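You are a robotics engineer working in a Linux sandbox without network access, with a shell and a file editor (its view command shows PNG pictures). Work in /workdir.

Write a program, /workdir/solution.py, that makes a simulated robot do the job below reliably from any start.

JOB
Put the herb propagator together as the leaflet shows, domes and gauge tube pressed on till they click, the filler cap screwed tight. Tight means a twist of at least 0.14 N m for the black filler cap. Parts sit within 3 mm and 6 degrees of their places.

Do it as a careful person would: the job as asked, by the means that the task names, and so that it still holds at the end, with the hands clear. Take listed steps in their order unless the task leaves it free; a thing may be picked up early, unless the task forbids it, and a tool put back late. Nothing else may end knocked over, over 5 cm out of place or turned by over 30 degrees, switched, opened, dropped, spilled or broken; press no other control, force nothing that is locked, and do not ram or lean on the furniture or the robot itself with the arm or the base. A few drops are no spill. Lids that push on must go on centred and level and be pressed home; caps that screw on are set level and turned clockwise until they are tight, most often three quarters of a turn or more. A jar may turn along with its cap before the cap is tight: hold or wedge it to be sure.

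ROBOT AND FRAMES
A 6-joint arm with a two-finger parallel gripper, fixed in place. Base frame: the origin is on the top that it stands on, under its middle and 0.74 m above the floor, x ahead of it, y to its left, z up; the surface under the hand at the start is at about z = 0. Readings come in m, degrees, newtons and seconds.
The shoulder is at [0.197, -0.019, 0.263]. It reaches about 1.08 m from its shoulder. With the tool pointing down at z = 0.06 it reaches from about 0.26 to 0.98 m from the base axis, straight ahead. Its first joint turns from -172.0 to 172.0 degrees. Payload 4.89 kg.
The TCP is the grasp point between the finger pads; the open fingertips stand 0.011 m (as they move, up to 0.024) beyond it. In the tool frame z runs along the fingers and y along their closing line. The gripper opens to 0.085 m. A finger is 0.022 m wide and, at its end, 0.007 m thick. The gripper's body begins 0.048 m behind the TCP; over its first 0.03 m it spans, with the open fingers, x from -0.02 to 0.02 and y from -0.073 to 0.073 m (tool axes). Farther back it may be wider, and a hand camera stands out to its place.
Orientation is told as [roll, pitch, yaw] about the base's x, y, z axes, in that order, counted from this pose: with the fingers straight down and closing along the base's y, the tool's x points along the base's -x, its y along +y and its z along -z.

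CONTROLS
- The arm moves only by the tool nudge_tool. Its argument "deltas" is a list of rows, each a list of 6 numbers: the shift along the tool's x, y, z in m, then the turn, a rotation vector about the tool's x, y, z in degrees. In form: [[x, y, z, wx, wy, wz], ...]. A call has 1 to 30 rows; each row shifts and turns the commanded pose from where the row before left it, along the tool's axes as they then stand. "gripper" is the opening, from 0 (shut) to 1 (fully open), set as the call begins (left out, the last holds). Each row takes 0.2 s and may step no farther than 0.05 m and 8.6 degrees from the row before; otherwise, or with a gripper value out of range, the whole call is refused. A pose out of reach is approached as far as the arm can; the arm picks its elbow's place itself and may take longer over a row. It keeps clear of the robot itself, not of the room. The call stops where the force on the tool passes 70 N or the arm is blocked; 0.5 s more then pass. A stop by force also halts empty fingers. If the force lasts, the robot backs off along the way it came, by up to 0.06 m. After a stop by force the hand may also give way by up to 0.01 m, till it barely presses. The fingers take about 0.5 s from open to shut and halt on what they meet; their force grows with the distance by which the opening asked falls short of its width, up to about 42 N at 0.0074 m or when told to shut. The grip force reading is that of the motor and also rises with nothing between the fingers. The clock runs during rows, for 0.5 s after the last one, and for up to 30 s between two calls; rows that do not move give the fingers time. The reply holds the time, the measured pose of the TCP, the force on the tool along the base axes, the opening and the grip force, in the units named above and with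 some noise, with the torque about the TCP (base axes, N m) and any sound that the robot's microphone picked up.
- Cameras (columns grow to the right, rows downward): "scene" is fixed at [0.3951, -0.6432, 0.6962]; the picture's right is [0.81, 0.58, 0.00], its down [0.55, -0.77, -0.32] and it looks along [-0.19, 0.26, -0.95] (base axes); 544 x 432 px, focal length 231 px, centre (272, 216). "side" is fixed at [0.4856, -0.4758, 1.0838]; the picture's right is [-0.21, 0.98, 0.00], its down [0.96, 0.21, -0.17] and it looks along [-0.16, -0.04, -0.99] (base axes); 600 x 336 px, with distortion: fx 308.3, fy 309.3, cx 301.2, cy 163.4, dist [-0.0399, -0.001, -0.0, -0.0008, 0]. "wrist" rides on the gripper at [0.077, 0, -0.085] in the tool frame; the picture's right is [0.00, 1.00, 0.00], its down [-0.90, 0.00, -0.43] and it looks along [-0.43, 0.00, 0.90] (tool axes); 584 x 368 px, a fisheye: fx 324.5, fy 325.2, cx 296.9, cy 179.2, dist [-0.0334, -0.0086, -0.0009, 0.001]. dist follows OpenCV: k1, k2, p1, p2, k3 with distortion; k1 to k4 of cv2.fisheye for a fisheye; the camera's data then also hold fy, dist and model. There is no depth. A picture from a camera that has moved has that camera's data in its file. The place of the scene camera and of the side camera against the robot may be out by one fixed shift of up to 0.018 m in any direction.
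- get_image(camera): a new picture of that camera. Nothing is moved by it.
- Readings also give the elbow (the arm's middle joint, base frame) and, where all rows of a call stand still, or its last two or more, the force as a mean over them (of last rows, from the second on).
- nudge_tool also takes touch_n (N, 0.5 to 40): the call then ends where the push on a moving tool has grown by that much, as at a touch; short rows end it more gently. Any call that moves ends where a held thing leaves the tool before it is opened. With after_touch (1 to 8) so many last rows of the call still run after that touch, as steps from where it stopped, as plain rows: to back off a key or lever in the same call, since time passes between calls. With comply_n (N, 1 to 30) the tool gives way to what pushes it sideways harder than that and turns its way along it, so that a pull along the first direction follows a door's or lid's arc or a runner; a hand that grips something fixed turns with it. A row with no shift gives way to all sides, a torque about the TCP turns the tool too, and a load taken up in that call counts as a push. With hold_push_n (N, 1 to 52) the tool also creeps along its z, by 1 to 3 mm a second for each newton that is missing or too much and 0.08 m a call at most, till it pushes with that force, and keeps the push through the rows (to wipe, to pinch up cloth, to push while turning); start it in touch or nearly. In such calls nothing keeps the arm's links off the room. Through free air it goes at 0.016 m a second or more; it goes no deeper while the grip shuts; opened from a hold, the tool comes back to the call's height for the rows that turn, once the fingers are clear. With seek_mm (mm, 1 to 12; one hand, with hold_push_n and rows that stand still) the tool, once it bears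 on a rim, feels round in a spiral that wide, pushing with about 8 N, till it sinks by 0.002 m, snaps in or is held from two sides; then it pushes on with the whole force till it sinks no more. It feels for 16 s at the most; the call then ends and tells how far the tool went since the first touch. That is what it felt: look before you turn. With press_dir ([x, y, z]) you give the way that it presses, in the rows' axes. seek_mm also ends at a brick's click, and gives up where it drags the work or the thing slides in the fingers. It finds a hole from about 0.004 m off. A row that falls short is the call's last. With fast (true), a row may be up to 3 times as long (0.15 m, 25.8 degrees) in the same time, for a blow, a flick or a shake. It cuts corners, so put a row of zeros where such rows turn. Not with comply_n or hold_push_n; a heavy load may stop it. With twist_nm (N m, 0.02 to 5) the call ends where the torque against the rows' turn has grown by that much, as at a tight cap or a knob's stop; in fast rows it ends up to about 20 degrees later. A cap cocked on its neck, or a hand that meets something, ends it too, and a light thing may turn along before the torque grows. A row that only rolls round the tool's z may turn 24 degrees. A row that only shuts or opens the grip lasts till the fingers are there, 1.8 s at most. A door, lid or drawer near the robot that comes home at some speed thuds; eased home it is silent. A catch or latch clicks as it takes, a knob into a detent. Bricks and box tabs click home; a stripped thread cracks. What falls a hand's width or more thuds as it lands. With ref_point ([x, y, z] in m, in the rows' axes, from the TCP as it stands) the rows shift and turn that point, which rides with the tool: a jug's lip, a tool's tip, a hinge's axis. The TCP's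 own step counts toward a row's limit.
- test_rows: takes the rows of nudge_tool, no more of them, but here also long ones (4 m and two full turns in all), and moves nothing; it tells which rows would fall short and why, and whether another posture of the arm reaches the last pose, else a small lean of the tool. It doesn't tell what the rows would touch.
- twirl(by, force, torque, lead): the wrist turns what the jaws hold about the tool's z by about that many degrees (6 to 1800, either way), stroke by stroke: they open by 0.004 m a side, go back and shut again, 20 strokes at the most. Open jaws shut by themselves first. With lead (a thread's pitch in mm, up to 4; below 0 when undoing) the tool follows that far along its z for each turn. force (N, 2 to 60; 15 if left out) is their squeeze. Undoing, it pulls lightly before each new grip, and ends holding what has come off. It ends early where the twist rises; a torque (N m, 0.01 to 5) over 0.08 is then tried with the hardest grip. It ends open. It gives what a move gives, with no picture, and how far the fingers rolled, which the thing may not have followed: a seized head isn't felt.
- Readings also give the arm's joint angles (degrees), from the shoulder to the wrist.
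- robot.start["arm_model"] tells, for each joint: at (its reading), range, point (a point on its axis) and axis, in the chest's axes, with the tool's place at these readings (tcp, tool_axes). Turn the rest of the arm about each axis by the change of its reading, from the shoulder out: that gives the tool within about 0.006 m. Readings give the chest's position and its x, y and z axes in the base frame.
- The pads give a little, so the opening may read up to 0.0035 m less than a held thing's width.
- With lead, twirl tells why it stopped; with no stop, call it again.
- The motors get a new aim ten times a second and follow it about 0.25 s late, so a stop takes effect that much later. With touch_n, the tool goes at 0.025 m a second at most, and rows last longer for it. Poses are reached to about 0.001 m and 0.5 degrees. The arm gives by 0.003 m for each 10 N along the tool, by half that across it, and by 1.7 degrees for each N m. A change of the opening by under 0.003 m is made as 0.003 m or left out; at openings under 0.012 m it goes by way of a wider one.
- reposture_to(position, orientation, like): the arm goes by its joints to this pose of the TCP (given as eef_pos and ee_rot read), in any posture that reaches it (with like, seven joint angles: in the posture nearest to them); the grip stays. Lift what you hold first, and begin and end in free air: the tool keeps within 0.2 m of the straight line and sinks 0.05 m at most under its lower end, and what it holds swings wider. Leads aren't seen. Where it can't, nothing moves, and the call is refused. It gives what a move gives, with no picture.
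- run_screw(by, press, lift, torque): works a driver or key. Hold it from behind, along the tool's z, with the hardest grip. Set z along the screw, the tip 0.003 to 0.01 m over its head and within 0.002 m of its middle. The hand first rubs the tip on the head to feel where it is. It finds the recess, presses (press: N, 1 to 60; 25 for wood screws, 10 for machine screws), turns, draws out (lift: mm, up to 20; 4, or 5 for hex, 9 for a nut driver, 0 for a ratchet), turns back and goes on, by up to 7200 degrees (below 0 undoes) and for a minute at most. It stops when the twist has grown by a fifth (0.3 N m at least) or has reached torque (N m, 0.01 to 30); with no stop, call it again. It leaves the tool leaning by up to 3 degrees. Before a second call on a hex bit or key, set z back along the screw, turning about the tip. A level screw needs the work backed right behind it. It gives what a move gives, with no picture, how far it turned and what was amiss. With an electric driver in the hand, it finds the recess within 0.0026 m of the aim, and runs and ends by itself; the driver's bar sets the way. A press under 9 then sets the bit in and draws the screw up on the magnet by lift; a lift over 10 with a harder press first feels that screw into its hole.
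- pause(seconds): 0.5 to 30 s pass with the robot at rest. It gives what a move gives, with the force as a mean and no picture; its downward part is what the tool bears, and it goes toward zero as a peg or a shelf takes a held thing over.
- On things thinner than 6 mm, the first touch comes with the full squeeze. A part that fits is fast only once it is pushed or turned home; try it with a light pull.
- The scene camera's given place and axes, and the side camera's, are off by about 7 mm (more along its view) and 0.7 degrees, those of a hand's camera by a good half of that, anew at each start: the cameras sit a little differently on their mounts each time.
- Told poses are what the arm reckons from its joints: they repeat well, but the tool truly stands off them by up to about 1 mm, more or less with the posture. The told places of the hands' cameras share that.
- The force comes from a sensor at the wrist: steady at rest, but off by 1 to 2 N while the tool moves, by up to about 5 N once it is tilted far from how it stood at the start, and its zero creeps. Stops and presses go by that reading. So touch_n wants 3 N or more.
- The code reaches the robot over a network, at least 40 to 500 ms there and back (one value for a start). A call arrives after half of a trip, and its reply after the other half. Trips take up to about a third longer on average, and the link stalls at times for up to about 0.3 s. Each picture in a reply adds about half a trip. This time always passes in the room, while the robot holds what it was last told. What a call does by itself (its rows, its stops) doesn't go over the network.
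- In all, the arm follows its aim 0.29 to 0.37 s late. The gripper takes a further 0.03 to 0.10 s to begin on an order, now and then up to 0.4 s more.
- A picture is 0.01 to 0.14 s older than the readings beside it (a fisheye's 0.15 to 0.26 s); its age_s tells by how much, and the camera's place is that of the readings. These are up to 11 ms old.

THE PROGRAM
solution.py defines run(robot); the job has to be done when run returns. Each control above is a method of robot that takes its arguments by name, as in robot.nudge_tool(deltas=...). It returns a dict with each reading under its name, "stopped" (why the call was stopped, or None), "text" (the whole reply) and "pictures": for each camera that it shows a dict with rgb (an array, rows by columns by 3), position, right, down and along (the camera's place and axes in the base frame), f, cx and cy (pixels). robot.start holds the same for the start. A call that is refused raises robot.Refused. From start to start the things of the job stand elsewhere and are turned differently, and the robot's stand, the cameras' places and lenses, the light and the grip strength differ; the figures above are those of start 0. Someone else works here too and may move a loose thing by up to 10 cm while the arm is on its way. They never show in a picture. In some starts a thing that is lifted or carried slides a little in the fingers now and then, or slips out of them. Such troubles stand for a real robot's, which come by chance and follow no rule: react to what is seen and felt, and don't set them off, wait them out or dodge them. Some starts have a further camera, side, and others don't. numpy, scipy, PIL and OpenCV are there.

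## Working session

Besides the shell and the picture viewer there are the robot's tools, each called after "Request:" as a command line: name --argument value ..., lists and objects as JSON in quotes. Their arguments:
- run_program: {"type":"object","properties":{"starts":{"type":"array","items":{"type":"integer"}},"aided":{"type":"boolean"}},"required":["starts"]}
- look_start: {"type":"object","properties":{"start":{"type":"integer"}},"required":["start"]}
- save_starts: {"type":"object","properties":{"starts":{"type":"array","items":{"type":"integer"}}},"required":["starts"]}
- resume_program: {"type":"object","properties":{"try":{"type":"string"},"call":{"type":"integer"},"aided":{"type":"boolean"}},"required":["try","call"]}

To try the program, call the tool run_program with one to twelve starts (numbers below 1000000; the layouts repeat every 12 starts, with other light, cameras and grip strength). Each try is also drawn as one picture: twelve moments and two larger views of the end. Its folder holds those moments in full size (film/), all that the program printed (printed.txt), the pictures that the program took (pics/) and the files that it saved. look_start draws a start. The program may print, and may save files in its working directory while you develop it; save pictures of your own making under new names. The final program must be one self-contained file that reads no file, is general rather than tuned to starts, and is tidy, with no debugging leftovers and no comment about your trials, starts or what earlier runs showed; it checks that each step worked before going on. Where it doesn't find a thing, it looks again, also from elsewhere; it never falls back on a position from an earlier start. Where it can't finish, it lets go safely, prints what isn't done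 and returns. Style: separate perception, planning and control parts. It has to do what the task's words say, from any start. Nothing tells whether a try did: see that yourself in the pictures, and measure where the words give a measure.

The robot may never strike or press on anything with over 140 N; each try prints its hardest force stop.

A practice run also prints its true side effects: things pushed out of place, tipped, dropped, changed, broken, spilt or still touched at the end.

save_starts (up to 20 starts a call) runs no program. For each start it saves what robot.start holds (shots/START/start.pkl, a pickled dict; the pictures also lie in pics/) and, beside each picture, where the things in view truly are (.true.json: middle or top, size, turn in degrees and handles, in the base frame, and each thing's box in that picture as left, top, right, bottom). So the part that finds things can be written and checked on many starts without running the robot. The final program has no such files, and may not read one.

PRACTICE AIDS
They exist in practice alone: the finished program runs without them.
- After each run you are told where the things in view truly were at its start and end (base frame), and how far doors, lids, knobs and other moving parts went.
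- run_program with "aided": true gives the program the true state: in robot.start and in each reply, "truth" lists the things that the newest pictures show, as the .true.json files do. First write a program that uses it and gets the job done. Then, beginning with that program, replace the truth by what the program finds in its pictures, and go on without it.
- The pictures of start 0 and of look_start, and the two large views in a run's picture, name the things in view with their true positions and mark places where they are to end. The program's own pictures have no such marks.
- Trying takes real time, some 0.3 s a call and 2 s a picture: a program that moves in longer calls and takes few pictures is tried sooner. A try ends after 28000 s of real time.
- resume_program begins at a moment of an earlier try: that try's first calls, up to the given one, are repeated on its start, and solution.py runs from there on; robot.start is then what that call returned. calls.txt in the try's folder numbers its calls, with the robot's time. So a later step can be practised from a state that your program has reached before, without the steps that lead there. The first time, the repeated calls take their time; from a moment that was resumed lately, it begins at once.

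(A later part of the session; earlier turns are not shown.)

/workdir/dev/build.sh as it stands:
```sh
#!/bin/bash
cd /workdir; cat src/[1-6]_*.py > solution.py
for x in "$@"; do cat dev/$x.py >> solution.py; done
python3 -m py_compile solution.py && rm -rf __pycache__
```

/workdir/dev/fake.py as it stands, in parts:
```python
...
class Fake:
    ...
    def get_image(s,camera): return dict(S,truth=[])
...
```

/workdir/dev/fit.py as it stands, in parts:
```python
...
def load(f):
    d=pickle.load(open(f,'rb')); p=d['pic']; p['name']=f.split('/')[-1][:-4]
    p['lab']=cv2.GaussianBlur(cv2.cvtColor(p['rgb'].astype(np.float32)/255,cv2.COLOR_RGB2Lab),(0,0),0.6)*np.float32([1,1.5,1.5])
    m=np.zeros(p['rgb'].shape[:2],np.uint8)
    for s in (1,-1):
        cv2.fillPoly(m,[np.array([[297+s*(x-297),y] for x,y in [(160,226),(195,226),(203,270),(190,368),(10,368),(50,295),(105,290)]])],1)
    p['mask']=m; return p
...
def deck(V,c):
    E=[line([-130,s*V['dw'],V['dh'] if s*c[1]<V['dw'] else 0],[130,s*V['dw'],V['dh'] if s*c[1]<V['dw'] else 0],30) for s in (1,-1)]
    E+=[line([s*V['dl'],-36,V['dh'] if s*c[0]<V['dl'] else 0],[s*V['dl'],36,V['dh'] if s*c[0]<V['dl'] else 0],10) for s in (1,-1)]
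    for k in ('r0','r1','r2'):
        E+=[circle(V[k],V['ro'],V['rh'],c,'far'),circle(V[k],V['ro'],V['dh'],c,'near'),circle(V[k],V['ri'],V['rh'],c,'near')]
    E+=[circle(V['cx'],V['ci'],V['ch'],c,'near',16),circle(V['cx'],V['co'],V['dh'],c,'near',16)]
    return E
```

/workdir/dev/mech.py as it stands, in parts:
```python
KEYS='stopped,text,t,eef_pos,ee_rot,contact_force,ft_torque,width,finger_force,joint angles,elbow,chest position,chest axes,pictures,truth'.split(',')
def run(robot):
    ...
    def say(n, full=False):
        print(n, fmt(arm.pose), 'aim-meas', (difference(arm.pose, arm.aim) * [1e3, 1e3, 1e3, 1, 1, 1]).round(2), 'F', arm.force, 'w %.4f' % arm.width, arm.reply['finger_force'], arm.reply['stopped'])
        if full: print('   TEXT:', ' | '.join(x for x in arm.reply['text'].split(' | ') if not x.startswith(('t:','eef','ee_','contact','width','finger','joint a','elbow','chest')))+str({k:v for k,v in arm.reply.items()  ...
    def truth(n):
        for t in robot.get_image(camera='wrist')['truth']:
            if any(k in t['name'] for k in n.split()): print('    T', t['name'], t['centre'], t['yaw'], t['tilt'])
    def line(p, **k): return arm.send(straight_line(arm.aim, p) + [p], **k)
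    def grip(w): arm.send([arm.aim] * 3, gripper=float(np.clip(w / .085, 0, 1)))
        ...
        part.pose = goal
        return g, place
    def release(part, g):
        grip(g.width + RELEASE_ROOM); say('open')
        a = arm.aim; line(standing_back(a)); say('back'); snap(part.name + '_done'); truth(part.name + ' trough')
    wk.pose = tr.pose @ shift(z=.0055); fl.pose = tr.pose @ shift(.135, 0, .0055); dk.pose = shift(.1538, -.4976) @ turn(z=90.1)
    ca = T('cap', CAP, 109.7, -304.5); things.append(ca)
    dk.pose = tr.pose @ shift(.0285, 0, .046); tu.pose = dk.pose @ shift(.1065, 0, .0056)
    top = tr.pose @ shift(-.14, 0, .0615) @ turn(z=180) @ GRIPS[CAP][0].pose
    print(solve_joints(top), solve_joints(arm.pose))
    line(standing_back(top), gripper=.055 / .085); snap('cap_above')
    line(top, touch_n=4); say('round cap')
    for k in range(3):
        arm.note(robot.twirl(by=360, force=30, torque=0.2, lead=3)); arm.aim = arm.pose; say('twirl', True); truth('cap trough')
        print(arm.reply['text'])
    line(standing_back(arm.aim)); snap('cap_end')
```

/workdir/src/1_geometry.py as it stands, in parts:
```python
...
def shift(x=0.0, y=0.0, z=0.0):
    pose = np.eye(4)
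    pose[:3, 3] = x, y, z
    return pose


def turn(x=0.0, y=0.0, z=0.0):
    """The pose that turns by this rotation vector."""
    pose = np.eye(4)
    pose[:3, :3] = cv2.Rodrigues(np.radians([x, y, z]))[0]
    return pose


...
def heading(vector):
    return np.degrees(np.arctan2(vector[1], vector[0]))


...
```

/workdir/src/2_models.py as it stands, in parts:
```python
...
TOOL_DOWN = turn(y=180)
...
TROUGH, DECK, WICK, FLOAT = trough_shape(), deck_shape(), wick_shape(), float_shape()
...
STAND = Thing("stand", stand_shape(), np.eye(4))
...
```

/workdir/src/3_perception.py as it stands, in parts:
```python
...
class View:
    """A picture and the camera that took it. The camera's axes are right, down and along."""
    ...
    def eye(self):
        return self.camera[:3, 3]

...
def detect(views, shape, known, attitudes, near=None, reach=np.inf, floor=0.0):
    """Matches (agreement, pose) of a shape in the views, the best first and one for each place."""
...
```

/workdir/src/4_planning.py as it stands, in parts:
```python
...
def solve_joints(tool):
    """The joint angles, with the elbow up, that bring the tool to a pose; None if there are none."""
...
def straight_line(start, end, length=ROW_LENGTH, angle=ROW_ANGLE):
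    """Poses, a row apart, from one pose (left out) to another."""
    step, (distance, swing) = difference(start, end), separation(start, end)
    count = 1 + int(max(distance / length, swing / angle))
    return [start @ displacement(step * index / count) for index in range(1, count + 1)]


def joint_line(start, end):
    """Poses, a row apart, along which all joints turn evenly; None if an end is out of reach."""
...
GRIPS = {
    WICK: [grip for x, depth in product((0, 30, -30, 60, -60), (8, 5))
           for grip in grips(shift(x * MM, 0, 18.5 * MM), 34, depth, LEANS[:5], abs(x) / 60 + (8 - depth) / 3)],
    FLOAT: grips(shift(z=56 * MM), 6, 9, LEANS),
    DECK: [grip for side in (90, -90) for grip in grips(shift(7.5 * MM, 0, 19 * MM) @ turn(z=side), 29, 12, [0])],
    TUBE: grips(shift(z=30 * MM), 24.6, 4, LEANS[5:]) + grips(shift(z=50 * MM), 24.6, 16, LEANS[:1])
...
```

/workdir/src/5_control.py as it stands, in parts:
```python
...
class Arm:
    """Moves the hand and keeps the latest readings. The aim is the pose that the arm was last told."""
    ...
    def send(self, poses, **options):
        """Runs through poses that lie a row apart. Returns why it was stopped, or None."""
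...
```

Request:
resume_program --try "runs/009_start7" --call 102 --aided true

```text
start 7: the program ran to its end; ended at 275 s after 11 calls; force stops 0; side effects: none; picture: runs/010_start7/film.png
truly, at the start (base frame, m): green herb trough middle [0.259, -0.523, 0.035], turned 91.0 degrees; felt wick bar middle [0.053, -0.847, 0.009], turned -61.0 degrees; red float middle [0.2, -0.296, 0.034], turned -106.0 degrees; cream pot deck middle [0.14, -0.52, 0.01], turned 90.0 degrees; orange basil pot middle [0.368, -0.585, 0.033], turned 84.0 degrees; yellow thyme pot middle [0.168, -0.86, 0.033], turned 111.0 degrees; blue mint pot middle [0.418, -0.852, 0.033], turned -3.0 degrees; clear dome middle [0.293, -0.247, 0.031], turned -136.0 degrees; clear dome middle [0.185, -0.171, 0.031], turned 118.0 degrees; clear dome middle [0.437, -0.393, 0.031], turned -146.0 degrees; clear gauge tube middle [0.524, -0.408, 0.013], turned -104.0 degrees; black filler cap middle [0.109, -0.306, 0.008], turned 169.0 degrees; herb propagator leaflet middle [-0.048, -0.51, 0.133], turned 96.0 degrees
truly, at the end (base frame, m): green herb trough middle [0.259, -0.523, 0.035], turned 91.0 degrees; felt wick bar middle [0.26, -0.523, 0.015], turned -89.0 degrees; red float middle [0.257, -0.387, 0.04], turned -105.0 degrees; cream pot deck middle [0.259, -0.494, 0.056], turned 91.0 degrees; orange basil pot middle [0.368, -0.585, 0.033], turned 84.0 degrees; yellow thyme pot middle [0.168, -0.86, 0.033], turned 111.0 degrees; blue mint pot middle [0.418, -0.852, 0.033], turned -3.0 degrees; clear dome middle [0.293, -0.247, 0.031], turned -136.0 degrees; clear dome middle [0.185, -0.171, 0.031], turned 118.0 degrees; clear dome middle [0.437,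 -0.393, 0.031], turned -146.0 degrees; clear gauge tube middle [0.257, -0.388, 0.076], turned -72.0 degrees; black filler cap middle [0.262, -0.663, 0.065], turned 53.0 degrees; herb propagator leaflet middle [-0.051, -0.511, 0.133], turned 95.0 degrees
 lean0.14) aim-meas [ 0.03  0.18  0.09  0.1   0.1  -0.12] F [ 0.7 -0.2  0.8] w 0.0547 0.1 None
twirl (262.4 -662.2 87.6 | h91.50 lean0.58) aim-meas [ 0.  0.  0.  0. -0. -0.] F [ 0.2 -0.2  0.1] w 0.0536 0.2 None
   TEXT: {'mean force': [0.15, -0.22, 0.02], 'fingers rolled': 360.0, 'strokes': 4}
    T green herb trough [0.259, -0.523, 0.035] 91.0 0
    T black filler cap [0.262, -0.663, 0.067] -133.0 0
t: 231.0
eef_pos: [0.2624, -0.6622, 0.0876]
ee_rot: [-0.3, -0.5, -88.5]
contact_force: [0.2, -0.2, 0.1]
mean force: [0.15, -0.22, 0.02]
ft_torque: [0.03, 0.04, 0.0]
width: 0.0536
finger_force: 0.2
joint angles: [-84.0, 41.1, 0.0, 89.3, 130.9, 90.4, 4.5]
elbow: [0.0961, -0.277, 0.5831]
chest position: [0.0002, 0.0001, 0.2629]
chest axes: [[1.0, 0.0, 0.0], [0.0, 1.0, 0.0], [0.0, 0.0, 1.0]]
fingers rolled: 360.0
strokes: 4
twirl (262.3 -661.7 86.9 | h93.90 lean0.81) aim-meas [ 0. -0.  0.  0.  0. -0.] F [ 0.3 -0.3  0.3] w 0.0527 0.0 the twist at the wrist rose to the torque asked for
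   TEXT: {'mean force': [0.3, -0.27, 0.4], 'fingers rolled': 171.0, 'strokes': 4}
    T green herb trough [0.259, -0.523, 0.035] 91.0 0
    T black filler cap [0.262, -0.663, 0.065] 58.0 0
t: 258.4
eef_pos: [0.2623, -0.6617, 0.0869]
ee_rot: [-0.7, -0.4, -86.1]
contact_force: [0.3, -0.3, 0.3]
mean force: [0.3, -0.27, 0.4]
ft_torque: [0.02, 0.06, -0.01]
width: 0.0527
finger_force: 0.0
joint angles: [-83.9, 41.2, 0.0, 89.3, 130.9, 90.7, 2.1]
elbow: [0.097, -0.278, 0.5828]
chest position: [0.0002, 0.0001, 0.2629]
chest axes: [[1.0, 0.0, 0.0], [0.0, 1.0, 0.0], [0.0, 0.0, 1.0]]
fingers rolled: 171.0
strokes: 4
stopped: the twist at the wrist rose to the torque asked for
twirl (262.4 -661.7 87.2 | h91.20 lean0.86) aim-meas [ 0. -0.  0. -0.  0.  0.] F [ 0.4 -0.5  0. ] w 0.0536 0.1 the twist at the wrist rose to the torque asked for
   TEXT: {'mean force': [0.5, -0.47, 0.06], 'fingers rolled': 0.0, 'strokes': 2}
    T green herb trough [0.259, -0.523, 0.035] 91.0 0
    T black filler cap [0.262, -0.663, 0.065] 53.0 0
t: 272.2
eef_pos: [0.2624, -0.6617, 0.0872]
ee_rot: [-0.7, -0.5, -88.8]
contact_force: [0.4, -0.5, 0.0]
mean force: [0.5, -0.47, 0.06]
ft_torque: [0.07, 0.08, -0.02]
width: 0.0536
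finger_force: 0.1
joint angles: [-83.9, 41.2, 0.0, 89.3, 130.9, 90.8, 4.9]
elbow: [0.0971, -0.2771, 0.5831]
chest position: [0.0002, 0.0001, 0.2629]
chest axes: [[1.0, 0.0, 0.0], [0.0, 1.0, 0.0], [0.0, 0.0, 1.0]]
fingers rolled: 0.0
strokes: 2
stopped: the twist at the wrist rose to the torque asked for
```

```bash
cd /workdir; tail -12 runs/010_start7/calls.txt | tr '\n' ';'; python3 - <<'E'
s=open('dev/mech.py').read()
a=s.index('    top = tr.pose')
s=s[:a]+'''    line(arm.aim @ turn(z=-100), gripper=.045 / .085)
    grip(0); arm.send([arm.aim] * 3); t0 = arm.reply['ft_torque'][2]; say('grip')
    line(arm.aim @ turn(z=140) @ shift(z=.001))
    for k in range(40):
        arm.send([arm.aim @ turn(z=2.5)] * 2)
        print(140 + 2.5 * (k + 1), round(heading(arm.pose[:3, 0]), 1), round(arm.reply['ft_torque'][2] - t0, 3), arm.force[2], arm.reply.get('heard'), [(t['yaw']) for t in arm.reply['truth'] if 'cap' in t['name'] or 'trough' in t['name']])
        if k % 4 == 3: truth('cap trough')
        if arm.reply['ft_torque'][2] - t0 > 0.9 or arm.reply.get('heard'): break
'''
open('dev/mech.py','w').write(s)
E
dev/build.sh debug mech
```

```text
102 193.1 s get_image;103 195.0 s nudge_tool;104 195.4 s get_image;105 200.0 s nudge_tool;106 231.0 s twirl;107 231.4 s get_image;108 258.4 s twirl;109 258.8 s get_image;110 272.2 s twirl;111 272.7 s get_image;112 274.5 s nudge_tool;113 275.0 s get_image;
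```

Request:
resume_program --try "runs/010_start7" --call 107 --aided true

```text
start 7: the program ran to its end; ended at 283 s after 32 calls; force stops 0; side effects: gr filler is still touched; picture: runs/011_start7/film.png
truly, at the start (base frame, m): green herb trough middle [0.259, -0.523, 0.035], turned 91.0 degrees; felt wick bar middle [0.053, -0.847, 0.009], turned -61.0 degrees; red float middle [0.2, -0.296, 0.034], turned -106.0 degrees; cream pot deck middle [0.14, -0.52, 0.01], turned 90.0 degrees; orange basil pot middle [0.368, -0.585, 0.033], turned 84.0 degrees; yellow thyme pot middle [0.168, -0.86, 0.033], turned 111.0 degrees; blue mint pot middle [0.418, -0.852, 0.033], turned -3.0 degrees; clear dome middle [0.293, -0.247, 0.031], turned -136.0 degrees; clear dome middle [0.185, -0.171, 0.031], turned 118.0 degrees; clear dome middle [0.437, -0.393, 0.031], turned -146.0 degrees; clear gauge tube middle [0.524, -0.408, 0.013], turned -104.0 degrees; black filler cap middle [0.109, -0.306, 0.008], turned 169.0 degrees; herb propagator leaflet middle [-0.048, -0.51, 0.133], turned 96.0 degrees
truly, at the end (base frame, m): green herb trough middle [0.259, -0.523, 0.035], turned 91.0 degrees; felt wick bar middle [0.26, -0.523, 0.015], turned -89.0 degrees; red float middle [0.257, -0.388, 0.04], turned -105.0 degrees; cream pot deck middle [0.259, -0.494, 0.056], turned 91.0 degrees; orange basil pot middle [0.368, -0.585, 0.033], turned 84.0 degrees; yellow thyme pot middle [0.168, -0.86, 0.033], turned 111.0 degrees; blue mint pot middle [0.418, -0.852, 0.033], turned -3.0 degrees; clear dome middle [0.293, -0.247, 0.031], turned -136.0 degrees; clear dome middle [0.185, -0.171, 0.031], turned 118.0 degrees; clear dome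 middle [0.437, -0.393, 0.031], turned -146.0 degrees; clear gauge tube middle [0.257, -0.388, 0.076], turned -72.0 degrees; black filler cap middle [0.262, -0.663, 0.065], turned 49.0 degrees; herb propagator leaflet middle [-0.051, -0.511, 0.133], turned 95.0 degrees
grip (262.2 -662.1 87.4 | h-168.90 lean0.36) aim-meas [-0.18 -0.14 -0.1   0.24  0.08 -0.4 ] F [0.3 1.4 0.7] w 0.0360 44.0 None
142.5 48.6 0.02 0.3 None [91.0, 85.0]
145.0 46.1 -0.02 0.2 None [91.0, 84.0]
147.5 43.8 0.04 0.3 None [91.0, 82.0]
150.0 41.1 0.03 0.3 None [91.0, 78.0]
    T green herb trough [0.259, -0.523, 0.035] 91.0 0
    T black filler cap [0.262, -0.663, 0.065] 78.0 0
152.5 38.7 -0.03 0.4 None [91.0, 76.0]
155.0 36.1 0.08 0.0 None [91.0, 73.0]
157.5 33.8 0.09 0.2 None [91.0, 71.0]
160.0 31.1 0.12 0.3 None [91.0, 68.0]
    T green herb trough [0.259, -0.523, 0.035] 91.0 0
    T black filler cap [0.262, -0.663, 0.065] 68.0 0
162.5 28.7 0.14 0.3 None [91.0, 66.0]
165.0 26.5 0.16 0.4 None [91.0, 64.0]
167.5 24.1 0.19 0.6 None [91.0, 61.0]
170.0 21.5 0.22 -0.1 None [91.0, 59.0]
    T green herb trough [0.259, -0.523, 0.035] 91.0 0
    T black filler cap [0.262, -0.663, 0.065] 59.0 0
172.5 19.0 0.24 -0.1 None [91.0, 56.0]
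175.0 16.3 0.22 0.1 None [91.0, 54.0]
177.5 14.0 0.2 -0.1 None [91.0, 51.0]
180.0 11.7 0.35 0.0 None [91.0, 49.0]
    T green herb trough [0.259, -0.523, 0.035] 91.0 0
    T black filler cap [0.262, -0.663, 0.065] 49.0 0
182.5 9.7 0.69 0.3 None [91.0, 49.0]
185.0 7.5 0.66 0.3 None [91.0, 49.0]
187.5 5.1 0.68 0.5 None [91.0, 49.0]
190.0 2.4 0.6 0.6 None [91.0, 49.0]
    T green herb trough [0.259, -0.523, 0.035] 91.0 0
    T black filler cap [0.262, -0.663, 0.065] 49.0 0
192.5 -0.0 0.7 0.2 None [91.0, 49.0]
195.0 -2.4 0.82 0.4 None [91.0, 49.0]
197.5 -4.6 0.91 0.3 None [91.0, 49.0]
```

```bash
cd /workdir
cat > dev/t.py <<'E'
exec(open('dev/lib.py').read())
for f in sorted(glob.glob('shots/*/start.pkl'),key=lambda f:int(f.split('/')[1])):
    s=int(f.split('/')[1]); S=pickle.load(open(f,'rb'))
    c=[t for t in truth(s) if 'trough' in t['name']][0]['centre']; out=f'{s:2d} '; t=time.time()
    for cam,pic in S['pictures'].items():
        v=View(pic,opening=.085 if cam=='wrist' else None)
        fo=detect([v],TROUGH,[STAND],[np.eye(4)])
        out+=f'| {cam} '+' '.join('%.2f(%3d)'%(a,1000*np.linalg.norm(p[:2,3]-c[:2])) for a,p in fo[:3]).ljust(31)
    print(out,'%.1fs'%(time.time()-t), np.round(S['eef_pos'],2), round(np.linalg.norm(np.subtract(S['eef_pos'][:2],c[:2])),2))
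E
python3 dev/t.py
```

```text
 0 | scene 0.86( 15) 0.10(368)            | wrist 0.92(  3)                      | side 0.88( 11)                       1.1s [ 0.12 -0.51  0.35] 0.14
 1 | scene 0.78( 22) 0.13(368) 0.04(621)  | wrist 0.61( 15) 0.24(1028)           | side 0.86(  6) 0.12(454)             1.5s [0.51 0.12 0.36] 0.34
 2 | scene 0.80(  7) 0.14(554)            | wrist 0.75(  2)                      | side 0.52( 41) 0.10(343)             1.1s [0.22 0.57 0.27] 0.08
 3 | scene 0.79( 18) 0.12(499)            | wrist 0.85(  8)                      | side 0.89(  7)                       1.0s [ 0.05 -0.48  0.34] 0.34
 4 | scene 0.72( 14)                      | wrist 0.45( 13)                      | side 0.77(  9)                       0.8s [0.52 0.13 0.36] 0.27
 5 | scene 0.78(  9) 0.10(544)            | wrist 0.84(  4)                      | side 0.95( 17) 0.10(548)             1.1s [ 0.36 -0.45  0.29] 0.18
 6 | scene 0.82( 21) 0.10(473)            | wrist 0.45( 15)                      | side 0.91( 10) 0.09(493)             1.1s [ 0.23 -0.42  0.34] 0.45
 7 | scene 0.60(  3)                      | wrist 0.82(  4)                      | side 0.53( 74)                       1.0s [ 0.32 -0.53  0.3 ] 0.06
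 8 | scene 0.88(  9) 0.11(501) 0.05(799)  | wrist 0.61(  2)                      | side 0.88( 11)                       1.1s [ 0.27 -0.39  0.34] 0.16
 9 | scene 0.83(  6) 0.13(461)            | wrist 0.62(  8)                      | side 0.64( 12)                       1.0s [ 0.4  -0.42  0.34] 0.15
10 | scene 0.86( 12) 0.06(728)            | wrist 0.63(  1)                      | side 0.89( 17) 0.12(618) 0.05(1182)  1.4s [ 0.31 -0.35  0.36] 0.22
11 | scene 0.86( 10) 0.13(394)            | wrist 0.78(  2)                      | side 0.88( 13)                       1.0s [ 0.24 -0.44  0.3 ] 0.11
12 | scene 0.91( 13) 0.09(444)            | wrist 0.79(  1)                      | side 0.84( 11) 0.13(504)             1.1s [ 0.34 -0.32  0.26] 0.21
13 | scene 0.77( 13)                      | wrist 0.86(  7) 0.12(400)            | side 0.86(  4) 0.10(494)             1.3s [ 0.41 -0.27  0.35] 0.17
14 | scene 0.89(  8) 0.12(506) 0.06(1048) | wrist                                | side 0.86( 16) 0.11(329)             1.1s [0.48 0.42 0.33] 0.36
15 | scene 0.82(  3) 0.10(606)            | wrist 0.64( 11)                      | side 0.87( 13) 0.10(480)             1.1s [ 0.47 -0.36  0.26] 0.13
17 | scene 0.92(  2) 0.12(462)            | wrist 0.75( 14) 0.11(436)            | side 0.90(  2)                       1.2s [-0.02 -0.54  0.32] 0.42
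18 | scene 0.41( 98) 0.11(517)            | wrist 0.66(  3) 0.14(504) 0.14(510)  | side 0.91(  7) 0.14(413)             1.9s [ 0.35 -0.33  0.34] 0.3
19 | scene 0.74( 27) 0.12(709)            | wrist 0.79(  3)                      | side 0.76( 16) 0.11(404)             1.3s [ 0.13 -0.51  0.31] 0.13
20 | scene 0.81( 18) 0.13(360) 0.06(907)  | wrist 0.80(  7) 0.18(497)            | side 0.81(  9) 0.10(398)             1.9s [ 0.04 -0.58  0.28] 0.18
21 | scene 0.76( 14) 0.10(422)            | wrist 0.80(  5)                      | side 0.55( 12)                       1.1s [ 0.38 -0.46  0.36] 0.11
22 | scene 0.88(  9) 0.11(492)            | wrist 0.59(  3)                      | side 0.91(  7)                       1.2s [ 0.02 -0.47  0.3 ] 0.37
23 | scene 0.89( 15) 0.11(502)            | wrist 0.22( 10)                      | side 0.87(  9)                       1.2s [ 0.48 -0.4   0.26] 0.19
24 | scene 0.84( 18) 0.11(445) 0.08(992)  | wrist 0.17( 27)                      | side 0.86( 13) 0.13(515)             1.5s [ 0.47 -0.22  0.34] 0.37
26 | scene 0.61(  4)                      | wrist 0.77(  1)                      | side 0.82( 29)                       0.9s [0.07 0.62 0.34] 0.1
27 | scene 0.73( 24)                      | wrist 0.49( 11) 0.06(843)            | side 0.86( 17)                       1.1s [ 0.56 -0.18  0.36] 0.33
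29 | scene 0.86( 10) 0.13(606)            | wrist 0.80( 10)                      | side 0.85( 14) 0.08(994)             1.2s [ 0.11 -0.56  0.26] 0.3
30 | scene 0.78(  6) 0.10(494)            | wrist 0.83(  5) 0.13(973) 0.13(431)  | side 0.82( 11)                       1.3s [ 0.47 -0.14  0.33] 0.08
31 | scene 0.74( 16) 0.11(406) 0.09(1001) | wrist                                | side 0.95( 12)                       1.0s [ 0.48 -0.29  0.34] 0.33
32 | scene 0.86( 19) 0.12(435) 0.04(889)  | wrist 0.15(196)                      | side 0.79( 10)                       1.3s [ 0.47 -0.17  0.29] 0.44
33 | scene 0.85(  7) 0.11(432)            | wrist                                | side 0.78(  7) 0.10(457)             1.0s [ 0.5  -0.17  0.26] 0.41
```

```bash
cd /workdir; cat > dev/surv.py <<'E'
def run(robot):
    arm = Arm(robot)
    def snap(n):
        pic = robot.get_image(camera='wrist')['pictures']['wrist']
        pickle.dump({'pic': pic, 'tool': arm.pose, 'width': arm.width}, open(n + '.pkl', 'wb'))
    views = [View(p, opening=.085 if c == 'wrist' else None) for c, p in robot.start['pictures'].items()]
    c = detect(views, TROUGH, [STAND], [np.eye(4)])[0][1][:2, 3]
    up = shift(z=.37 - arm.pose[2, 3]) @ arm.pose
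    arm.send(straight_line(arm.aim, up))
    base = solve_joints(shift(*c, .37) @ TOOL_DOWN @ turn(z=-heading(c)))[0]
    rolls = [-135, -45, 45, 135]
    if solve_joints(arm.pose)[5] > 0: rolls.reverse()
    for k, roll in enumerate(rolls):
        p = shift(*c, .37) @ turn(z=base - roll) @ TOOL_DOWN
        r = arm.send(joint_line(arm.aim, p) + [p] * 2); snap('s%d' % k)
        if r: print(r)
    for k, roll in enumerate(rolls[::-1]):
        p = shift(*c, .17) @ turn(z=base - roll) @ TOOL_DOWN
        r = arm.send(joint_line(arm.aim, p) + [p] * 2); snap('c%d' % k)
        if r: print(r)
E
dev/build.sh debug surv
```

```text
(no output)
```

Request:
run_program --starts '[0,1,2,3,4,5,6,8,9,10,11,19]'

```text
start 0: the program ran to its end; ended at 35 s after 17 calls; force stops 0; side effects: none; picture: runs/012_start0/film.png
truly, at the start (base frame, m): green herb trough middle [0.265, -0.516, 0.035], turned 87.0 degrees; felt wick bar middle [0.228, -0.814, 0.009], turned 167.0 degrees; red float middle [0.124, -0.383, 0.034], turned 24.0 degrees; cream pot deck middle [0.117, -0.559, 0.01], turned 90.0 degrees; orange basil pot middle [0.008, -0.771, 0.033], turned 15.0 degrees; yellow thyme pot middle [0.285, -0.979, 0.033], turned 28.0 degrees; blue mint pot middle [0.462, -0.504, 0.033], turned -136.0 degrees; clear dome middle [0.195, -0.145, 0.031], turned 65.0 degrees; clear dome middle [0.455, -0.356, 0.031], turned -132.0 degrees; clear dome middle [0.262, -0.253, 0.031], turned -21.0 degrees; clear gauge tube middle [0.156, -0.321, 0.013], turned 154.0 degrees; black filler cap middle [0.32, -0.159, 0.008], turned 34.0 degrees; herb propagator leaflet middle [-0.065, -0.505, 0.133], turned 92.0 degrees
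truly, at the end (base frame, m): green herb trough middle [0.265, -0.516, 0.035], turned 87.0 degrees; felt wick bar middle [0.228, -0.814, 0.009], turned 167.0 degrees; red float middle [0.124, -0.383, 0.034], turned 24.0 degrees; cream pot deck middle [0.117, -0.559, 0.01], turned 90.0 degrees; orange basil pot middle [0.008, -0.771, 0.033], turned 15.0 degrees; yellow thyme pot middle [0.285, -0.979, 0.033], turned 28.0 degrees; blue mint pot middle [0.462, -0.504, 0.033], turned -136.0 degrees; clear dome middle [0.195, -0.145, 0.031], turned 65.0 degrees; clear dome middle [0.455, -0.356, 0.031], turned -132.0 degrees; clear dome middle [0.262, -0.253, 0.031], turned -21.0 degrees; clear gauge tube middle [0.156, -0.321, 0.013], turned 154.0 degrees; black filler cap middle [0.32, -0.159, 0.008], turned 34.0 degrees; herb propagator leaflet middle [-0.065, -0.505, 0.133], turned 92.0 degrees

start 1: the program ran to its end; ended at 31 s after 17 calls; force stops 0; side effects: none; picture: runs/012_start1/film.png
truly, at the start (base frame, m): green herb trough middle [0.569, -0.219, 0.035], turned 179.0 degrees; felt wick bar middle [0.874, -0.411, 0.009], turned -84.0 degrees; red float middle [0.247, -0.036, 0.034], turned 143.0 degrees; cream pot deck middle [0.594, -0.361, 0.01], turned -9.0 degrees; orange basil pot middle [0.736, 0.019, 0.033], turned 166.0 degrees; yellow thyme pot middle [0.583, -0.036, 0.033], turned 55.0 degrees; blue mint pot middle [0.808, -0.243, 0.033], turned -23.0 degrees; clear dome middle [0.303, -0.215, 0.031], turned 91.0 degrees; clear dome middle [0.204, -0.202, 0.031], turned -34.0 degrees; clear dome middle [0.176, -0.371, 0.031], turned 80.0 degrees; clear gauge tube middle [0.342, -0.333, 0.013], turned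 -75.0 degrees; black filler cap middle [0.328, -0.137, 0.008], turned -74.0 degrees
truly, at the end (base frame, m): green herb trough middle [0.569, -0.219, 0.035], turned 179.0 degrees; felt wick bar middle [0.874, -0.411, 0.009], turned -84.0 degrees; red float middle [0.247, -0.036, 0.034], turned 143.0 degrees; cream pot deck middle [0.594, -0.361, 0.01], turned -9.0 degrees; orange basil pot middle [0.736, 0.019, 0.033], turned 166.0 degrees; yellow thyme pot middle [0.583, -0.036, 0.033], turned 55.0 degrees; blue mint pot middle [0.808, -0.243, 0.033], turned -23.0 degrees; clear dome middle [0.303, -0.215, 0.031], turned 91.0 degrees; clear dome middle [0.204, -0.202, 0.031], turned -34.0 degrees; clear dome middle [0.176, -0.371, 0.031], turned 80.0 degrees; clear gauge tube middle [0.342, -0.333, 0.013], turned -75.0 degrees; black filler cap middle [0.328, -0.137, 0.008], turned -74.0 degrees; herb propagator leaflet middle [0.52, -0.563, 0.133], turned -180.0 degrees

start 2: the program ran to its end; ended at 32 s after 17 calls; force stops 0; side effects: none; picture: runs/012_start2/film.png
truly, at the start (base frame, m): green herb trough middle [0.145, 0.555, 0.035], turned 88.0 degrees; felt wick bar middle [-0.041, 0.275, 0.009], turned 102.0 degrees; red float middle [0.093, 0.773, 0.034], turned 158.0 degrees; cream pot deck middle [0.006, 0.531, 0.01], turned 80.0 degrees; orange basil pot middle [0.183, 0.298, 0.033], turned 104.0 degrees; yellow thyme pot middle [0.247, 0.161, 0.033], turned -100.0 degrees; blue mint pot middle [0.314, 0.408, 0.033], turned 93.0 degrees; clear dome middle [0.012, 0.804, 0.031], turned 168.0 degrees; clear dome middle [0.248, 0.696, 0.031], turned 177.0 degrees; clear dome middle [0.3, 0.601, 0.031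], turned 100.0 degrees; clear gauge tube middle [0.092, 0.945, 0.013], turned -1.0 degrees; black filler cap middle [0.277, 0.777, 0.008], turned -114.0 degrees
truly, at the end (base frame, m): green herb trough middle [0.145, 0.555, 0.035], turned 88.0 degrees; felt wick bar middle [-0.041, 0.275, 0.009], turned 102.0 degrees; red float middle [0.093, 0.773, 0.034], turned 158.0 degrees; cream pot deck middle [0.006, 0.531, 0.01], turned 80.0 degrees; orange basil pot middle [0.183, 0.298, 0.033], turned 104.0 degrees; yellow thyme pot middle [0.247, 0.161, 0.033], turned -100.0 degrees; blue mint pot middle [0.314, 0.408, 0.033], turned 93.0 degrees; clear dome middle [0.012, 0.804, 0.031], turned 168.0 degrees; clear dome middle [0.248, 0.696, 0.031], turned 177.0 degrees; clear dome middle [0.3, 0.601, 0.031], turned 100.0 degrees; clear gauge tube middle [0.092, 0.945, 0.013], turned -1.0 degrees; black filler cap middle [0.277, 0.777, 0.008], turned -114.0 degrees; herb propagator leaflet middle [-0.211, 0.619, 0.133], turned 91.0 degrees

start 3: the program ran to its end; ended at 30 s after 17 calls; force stops 0; side effects: none; picture: runs/012_start3/film.png
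truly, at the start (base frame, m): green herb trough middle [0.395, -0.462, 0.035], turned 172.0 degrees; felt wick bar middle [0.276, -0.853, 0.009], turned -163.0 degrees; red float middle [0.342, -0.167, 0.034], turned -95.0 degrees; cream pot deck middle [0.133, -0.387, 0.01], turned -83.0 degrees; orange basil pot middle [0.154, -0.707, 0.033], turned -4.0 degrees; yellow thyme pot middle [0.376, -0.715, 0.033], turned -101.0 degrees; blue mint pot middle [0.311, -0.604, 0.033], turned 123.0 degrees; clear dome middle [0.3, -0.073, 0.031], turned 144.0 degrees; clear dome middle [0.482, -0.321, 0.031], turned -126.0 degrees; clear dome middle [0.382, -0.306, 0.031], turned 120.0 degrees; clear gauge tube middle [0.283, -0.183, 0.013], turned -6.0 degrees; black filler cap middle [0.244, -0.323, 0.008], turned 35.0 degrees; herb propagator leaflet middle [-0.064, -0.47, 0.133], turned 90.0 degrees
truly, at the end (base frame, m): green herb trough middle [0.395, -0.462, 0.035], turned 172.0 degrees; felt wick bar middle [0.276, -0.853, 0.009], turned -163.0 degrees; red float middle [0.342, -0.167, 0.034], turned -95.0 degrees; cream pot deck middle [0.133, -0.387, 0.01], turned -83.0 degrees; orange basil pot middle [0.154, -0.707, 0.033], turned -4.0 degrees; yellow thyme pot middle [0.376, -0.715, 0.033], turned -101.0 degrees; blue mint pot middle [0.311, -0.604, 0.033], turned 123.0 degrees; clear dome middle [0.3, -0.073, 0.031], turned 144.0 degrees; clear dome middle [0.482, -0.321, 0.031], turned -126.0 degrees; clear dome middle [0.382, -0.306, 0.031], turned 120.0 degrees; clear gauge tube middle [0.283, -0.183, 0.013], turned -6.0 degrees; black filler cap middle [0.244, -0.323, 0.008], turned 35.0 degrees

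start 4: the program ran to its end; ended at 40 s after 17 calls; force stops 0; side effects: none; picture: runs/012_start4/film.png
truly, at the start (base frame, m): green herb trough middle [0.551, -0.137, 0.035], turned -179.0 degrees; felt wick bar middle [0.86, -0.349, 0.009], turned 143.0 degrees; red float middle [0.282, -0.131, 0.034], turned -116.0 degrees; cream pot deck middle [0.521, -0.258, 0.01], turned 179.0 degrees; orange basil pot middle [0.787, -0.177, 0.033], turned 57.0 degrees; yellow thyme pot middle [0.934, -0.074, 0.033], turned -123.0 degrees; blue mint pot middle [0.642, 0.07, 0.033], turned -4.0 degrees; clear dome middle [0.355, 0.049, 0.031], turned -123.0 degrees; clear dome middle [0.075, -0.251, 0.031], turned 74.0 degrees; clear dome middle [0.571, -0.026, 0.031], turned -86.0 degrees; clear gauge tube middle [0.162, -0.142, 0.013], turned 97.0 degrees; black filler cap middle [0.229, -0.025, 0.008], turned 28.0 degrees
truly, at the end (base frame, m): green herb trough middle [0.551, -0.137, 0.035], turned -179.0 degrees; felt wick bar middle [0.86, -0.349, 0.009], turned 143.0 degrees; red float middle [0.282, -0.131, 0.034], turned -116.0 degrees; cream pot deck middle [0.521, -0.258, 0.01], turned 179.0 degrees; orange basil pot middle [0.787, -0.177, 0.033], turned 57.0 degrees; yellow thyme pot middle [0.934, -0.074, 0.033], turned -123.0 degrees; blue mint pot middle [0.642, 0.07, 0.033], turned -4.0 degrees; clear dome middle [0.355, 0.049, 0.031], turned -123.0 degrees; clear dome middle [0.075, -0.251, 0.031], turned 74.0 degrees; clear dome middle [0.571, -0.026, 0.031], turned -86.0 degrees; clear gauge tube middle [0.162, -0.142, 0.013], turned 97.0 degrees; black filler cap middle [0.229, -0.025, 0.008], turned 28.0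 degrees; herb propagator leaflet middle [0.515, -0.437, 0.133], turned 175.0 degrees

start 5: the program ran to its end; ended at 29 s after 17 calls; force stops 0; side effects: none; picture: runs/012_start5/film.png
truly, at the start (base frame, m): green herb trough middle [0.4, -0.625, 0.035], turned 148.0 degrees; felt wick bar middle [0.058, -0.869, 0.009], turned 38.0 degrees; red float middle [0.348, -0.427, 0.034], turned -82.0 degrees; cream pot deck middle [0.127, -0.522, 0.01], turned -103.0 degrees; orange basil pot middle [0.347, -0.818, 0.033], turned -28.0 degrees; yellow thyme pot middle [0.459, -0.928, 0.033], turned 46.0 degrees; blue mint pot middle [0.247, -0.879, 0.033], turned -38.0 degrees; clear dome middle [0.146, -0.289, 0.031], turned -43.0 degrees; clear dome middle [0.446, -0.415, 0.031], turned -172.0 degrees; clear dome middle [0.429, -0.326, 0.031], turned 107.0 degrees; clear gauge tube middle [0.49, -0.135, 0.013], turned 23.0 degrees; black filler cap middle [0.237, -0.404, 0.008], turned -18.0 degrees
truly, at the end (base frame, m): green herb trough middle [0.4, -0.625, 0.035], turned 148.0 degrees; felt wick bar middle [0.058, -0.869, 0.009], turned 38.0 degrees; red float middle [0.348, -0.427, 0.034], turned -82.0 degrees; cream pot deck middle [0.127, -0.522, 0.01], turned -103.0 degrees; orange basil pot middle [0.347, -0.818, 0.033], turned -28.0 degrees; yellow thyme pot middle [0.459, -0.928, 0.033], turned 46.0 degrees; blue mint pot middle [0.247, -0.879, 0.033], turned -38.0 degrees; clear dome middle [0.146, -0.289, 0.031], turned -43.0 degrees; clear dome middle [0.446, -0.415, 0.031], turned -172.0 degrees; clear dome middle [0.429, -0.326, 0.031], turned 107.0 degrees; clear gauge tube middle [0.49, -0.135,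 0.013], turned 23.0 degrees; black filler cap middle [0.237, -0.404, 0.008], turned -18.0 degrees

start 6: the program ran to its end; ended at 36 s after 17 calls; force stops 0; side effects: none; picture: runs/012_start6/film.png
truly, at the start (base frame, m): green herb trough middle [0.548, -0.108, 0.035], turned -152.0 degrees; felt wick bar middle [0.778, -0.499, 0.009], turned 82.0 degrees; red float middle [0.3, -0.383, 0.034], turned -127.0 degrees; cream pot deck middle [0.572, -0.34, 0.01], turned -170.0 degrees; orange basil pot middle [0.921, -0.357, 0.033], turned 12.0 degrees; yellow thyme pot middle [0.778, -0.105, 0.033], turned 14.0 degrees; blue mint pot middle [0.897, -0.207, 0.033], turned 112.0 degrees; clear dome middle [0.284, -0.104, 0.031], turned 15.0 degrees; clear dome middle [0.24, -0.297, 0.031], turned -153.0 degrees; clear dome middle [0.142, -0.276, 0.031], turned -44.0 degrees; clear gauge tube middle [0.38, -0.301, 0.013], turned 74.0 degrees; black filler cap middle [0.201, -0.122, 0.008], turned -73.0 degrees; herb propagator leaflet middle [0.52, -0.564, 0.133], turned -180.0 degrees
truly, at the end (base frame, m): green herb trough middle [0.548, -0.108, 0.035], turned -152.0 degrees; felt wick bar middle [0.778, -0.499, 0.009], turned 82.0 degrees; red float middle [0.3, -0.383, 0.034], turned -127.0 degrees; cream pot deck middle [0.572, -0.34, 0.01], turned -170.0 degrees; orange basil pot middle [0.921, -0.357, 0.033], turned 12.0 degrees; yellow thyme pot middle [0.778, -0.105, 0.033], turned 14.0 degrees; blue mint pot middle [0.897, -0.207, 0.033], turned 112.0 degrees; clear dome middle [0.284, -0.104, 0.031], turned 15.0 degrees; clear dome middle [0.24, -0.297, 0.031], turned -153.0 degrees; clear dome middle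 [0.142, -0.276, 0.031], turned -44.0 degrees; clear gauge tube middle [0.38, -0.301, 0.013], turned 74.0 degrees; black filler cap middle [0.201, -0.122, 0.008], turned -73.0 degrees

start 8: the program ran to its end; ended at 29 s after 17 calls; force stops 0; side effects: none; picture: runs/012_start8/film.png
truly, at the start (base frame, m): green herb trough middle [0.215, -0.536, 0.035], turned 136.0 degrees; felt wick bar middle [0.36, -0.844, 0.009], turned 98.0 degrees; red float middle [0.198, -0.279, 0.034], turned 39.0 degrees; cream pot deck middle [0.102, -0.605, 0.01], turned 129.0 degrees; orange basil pot middle [0.415, -0.456, 0.033], turned -106.0 degrees; yellow thyme pot middle [0.415, -0.723, 0.033], turned -28.0 degrees; blue mint pot middle [0.499, -0.606, 0.033], turned 159.0 degrees; clear dome middle [-0.142, -0.274, 0.031], turned -43.0 degrees; clear dome middle [0.038, -0.346, 0.031], turned -152.0 degrees; clear dome middle [0.296, -0.39, 0.031], turned -135.0 degrees; clear gauge tube middle [-0.053, -0.461, 0.013], turned -92.0 degrees; black filler cap middle [-0.047, -0.316, 0.008], turned 166.0 degrees
truly, at the end (base frame, m): green herb trough middle [0.215, -0.536, 0.035], turned 136.0 degrees; felt wick bar middle [0.36, -0.844, 0.009], turned 98.0 degrees; red float middle [0.198, -0.279, 0.034], turned 39.0 degrees; cream pot deck middle [0.102, -0.605, 0.01], turned 129.0 degrees; orange basil pot middle [0.415, -0.456, 0.033], turned -106.0 degrees; yellow thyme pot middle [0.415, -0.723, 0.033], turned -28.0 degrees; blue mint pot middle [0.499, -0.606, 0.033], turned 159.0 degrees; clear dome middle [-0.142, -0.274, 0.031], turned -43.0 degrees; clear dome middle [0.038, -0.346, 0.031], turned -152.0 degrees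; clear dome middle [0.296, -0.39, 0.031], turned -135.0 degrees; clear gauge tube middle [-0.053, -0.461, 0.013], turned -92.0 degrees; black filler cap middle [-0.047, -0.316, 0.008], turned 166.0 degrees; herb propagator leaflet middle [-0.082, -0.678, 0.133], turned 132.0 degrees

start 9: the program ran to its end; ended at 31 s after 17 calls; force stops 0; side effects: none; picture: runs/012_start9/film.png
truly, at the start (base frame, m): green herb trough middle [0.285, -0.52, 0.035], turned 90.0 degrees; felt wick bar middle [0.048, -0.813, 0.009], turned -167.0 degrees; red float middle [0.173, -0.3, 0.034], turned -130.0 degrees; cream pot deck middle [0.163, -0.594, 0.01], turned 91.0 degrees; orange basil pot middle [0.425, -0.513, 0.033], turned 91.0 degrees; yellow thyme pot middle [0.44, -0.632, 0.033], turned -140.0 degrees; blue mint pot middle [0.288, -0.762, 0.033], turned -110.0 degrees; clear dome middle [0.424, -0.278, 0.031], turned 111.0 degrees; clear dome middle [0.143, -0.386, 0.031], turned -14.0 degrees; clear dome middle [0.403, -0.382, 0.031], turned -104.0 degrees; clear gauge tube middle [0.257, -0.06, 0.013], turned 94.0 degrees; black filler cap middle [0.303, -0.227, 0.008], turned 175.0 degrees
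truly, at the end (base frame, m): green herb trough middle [0.285, -0.52, 0.035], turned 90.0 degrees; felt wick bar middle [0.048, -0.813, 0.009], turned -167.0 degrees; red float middle [0.173, -0.3, 0.034], turned -130.0 degrees; cream pot deck middle [0.163, -0.594, 0.01], turned 91.0 degrees; orange basil pot middle [0.425, -0.513, 0.033], turned 91.0 degrees; yellow thyme pot middle [0.44, -0.632, 0.033], turned -140.0 degrees; blue mint pot middle [0.288, -0.762, 0.033], turned -110.0 degrees; clear dome middle [0.424, -0.278, 0.031], turned 111.0 degrees; clear dome middle [0.143, -0.386, 0.031], turned -14.0 degrees; clear dome middle [0.403, -0.382, 0.031], turned -104.0 degrees; clear gauge tube middle [0.257, -0.06, 0.013], turned 94.0 degrees; black filler cap middle [0.303, -0.227, 0.008], turned 175.0 degrees; herb propagator leaflet middle [-0.064, -0.52, 0.133], turned 90.0 degrees

start 10: the program ran to its end; ended at 33 s after 17 calls; force stops 0; side effects: none; picture: runs/012_start10/film.png
truly, at the start (base frame, m): green herb trough middle [0.385, -0.563, 0.035], turned 20.0 degrees; felt wick bar middle [0.154, -0.771, 0.009], turned 86.0 degrees; red float middle [0.242, -0.28, 0.034], turned -169.0 degrees; cream pot deck middle [0.143, -0.46, 0.01], turned 89.0 degrees; orange basil pot middle [0.282, -0.732, 0.033], turned 152.0 degrees; yellow thyme pot middle [0.32, -0.873, 0.033], turned 3.0 degrees; blue mint pot middle [0.41, -0.753, 0.033], turned -2.0 degrees; clear dome middle [0.199, -0.123, 0.031], turned -135.0 degrees; clear dome middle [0.437, -0.398, 0.031], turned -164.0 degrees; clear dome middle [0.413, -0.083, 0.031], turned 77.0 degrees; clear gauge tube middle [0.362, -0.288, 0.013], turned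 179.0 degrees; black filler cap middle [0.288, -0.374, 0.008], turned -149.0 degrees; herb propagator leaflet middle [-0.025, -0.465, 0.133], turned 89.0 degrees
truly, at the end (base frame, m): green herb trough middle [0.385, -0.563, 0.035], turned 20.0 degrees; felt wick bar middle [0.154, -0.771, 0.009], turned 86.0 degrees; red float middle [0.242, -0.28, 0.034], turned -169.0 degrees; cream pot deck middle [0.143, -0.46, 0.01], turned 89.0 degrees; orange basil pot middle [0.282, -0.732, 0.033], turned 152.0 degrees; yellow thyme pot middle [0.32, -0.873, 0.033], turned 3.0 degrees; blue mint pot middle [0.41, -0.753, 0.033], turned -2.0 degrees; clear dome middle [0.199, -0.123, 0.031], turned -135.0 degrees; clear dome middle [0.437, -0.398, 0.031], turned -164.0 degrees; clear dome middle [0.413, -0.083, 0.031], turned 77.0 degrees; clear gauge tube middle [0.362, -0.288, 0.013], turned 179.0 degrees; black filler cap middle [0.288, -0.374, 0.008], turned -149.0 degrees; herb propagator leaflet middle [-0.025, -0.465, 0.133], turned 89.0 degrees

start 11: the program ran to its end; ended at 30 s after 17 calls; force stops 0; side effects: none; picture: runs/012_start11/film.png
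truly, at the start (base frame, m): green herb trough middle [0.324, -0.514, 0.035], turned 91.0 degrees; felt wick bar middle [0.047, -0.821, 0.009], turned 180.0 degrees; red float middle [0.414, -0.26, 0.034], turned 14.0 degrees; cream pot deck middle [0.195, -0.532, 0.01], turned 97.0 degrees; orange basil pot middle [0.507, -0.641, 0.033], turned 24.0 degrees; yellow thyme pot middle [0.417, -0.827, 0.033], turned -127.0 degrees; blue mint pot middle [0.243, -0.76, 0.033], turned -128.0 degrees; clear dome middle [0.344, -0.223, 0.031], turned -3.0 degrees; clear dome middle [0.239, -0.294, 0.031], turned -88.0 degrees; clear dome middle [0.338, -0.133, 0.031], turned 143.0 degrees; clear gauge tube middle [0.178, -0.161, 0.013], turned 62.0 degrees; black filler cap middle [0.165, -0.282, 0.008], turned 48.0 degrees; herb propagator leaflet middle [-0.06, -0.471, 0.133], turned 92.0 degrees
truly, at the end (base frame, m): green herb trough middle [0.324, -0.514, 0.035], turned 91.0 degrees; felt wick bar middle [0.047, -0.821, 0.009], turned 180.0 degrees; red float middle [0.414, -0.26, 0.034], turned 14.0 degrees; cream pot deck middle [0.195, -0.532, 0.01], turned 97.0 degrees; orange basil pot middle [0.507, -0.641, 0.033], turned 24.0 degrees; yellow thyme pot middle [0.417, -0.827, 0.033], turned -127.0 degrees; blue mint pot middle [0.243, -0.76, 0.033], turned -128.0 degrees; clear dome middle [0.344, -0.223, 0.031], turned -3.0 degrees; clear dome middle [0.239, -0.294, 0.031], turned -88.0 degrees; clear dome middle [0.338, -0.133, 0.031], turned 143.0 degrees; clear gauge tube middle [0.178, -0.161, 0.013], turned 62.0 degrees; black filler cap middle [0.165, -0.282, 0.008], turned 48.0 degrees; herb propagator leaflet middle [-0.06, -0.471, 0.133],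 turned 92.0 degrees

start 19: the program ran to its end; ended at 32 s after 17 calls; force stops 0; side effects: none; picture: runs/012_start19/film.png
truly, at the start (base frame, m): green herb trough middle [0.259, -0.523, 0.035], turned 91.0 degrees; felt wick bar middle [0.053, -0.847, 0.009], turned -61.0 degrees; red float middle [0.2, -0.296, 0.034], turned -106.0 degrees; cream pot deck middle [0.14, -0.52, 0.01], turned 90.0 degrees; orange basil pot middle [0.368, -0.585, 0.033], turned 84.0 degrees; yellow thyme pot middle [0.168, -0.86, 0.033], turned 111.0 degrees; blue mint pot middle [0.418, -0.852, 0.033], turned -3.0 degrees; clear dome middle [0.293, -0.247, 0.031], turned -136.0 degrees; clear dome middle [0.185, -0.171, 0.031], turned 118.0 degrees; clear dome middle [0.437, -0.393, 0.031], turned -146.0 degrees; clear gauge tube middle [0.524, -0.408, 0.013], turned -104.0 degrees; black filler cap middle [0.109, -0.306, 0.008], turned 169.0 degrees; herb propagator leaflet middle [-0.048, -0.51, 0.133], turned 96.0 degrees
truly, at the end (base frame, m): green herb trough middle [0.259, -0.523, 0.035], turned 91.0 degrees; felt wick bar middle [0.053, -0.847, 0.009], turned -61.0 degrees; red float middle [0.2, -0.296, 0.034], turned -106.0 degrees; cream pot deck middle [0.14, -0.52, 0.01], turned 90.0 degrees; orange basil pot middle [0.368, -0.585, 0.033], turned 84.0 degrees; yellow thyme pot middle [0.168, -0.86, 0.033], turned 111.0 degrees; blue mint pot middle [0.418, -0.852, 0.033], turned -3.0 degrees; clear dome middle [0.293, -0.247, 0.031], turned -136.0 degrees; clear dome middle [0.185, -0.171, 0.031], turned 118.0 degrees; clear dome middle [0.437, -0.393, 0.031], turned -146.0 degrees; clear gauge tube middle [0.524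, -0.408, 0.013], turned -104.0 degrees; black filler cap middle [0.109, -0.306, 0.008], turned 169.0 degrees; herb propagator leaflet middle [-0.048, -0.51, 0.133], turned 96.0 degrees
```

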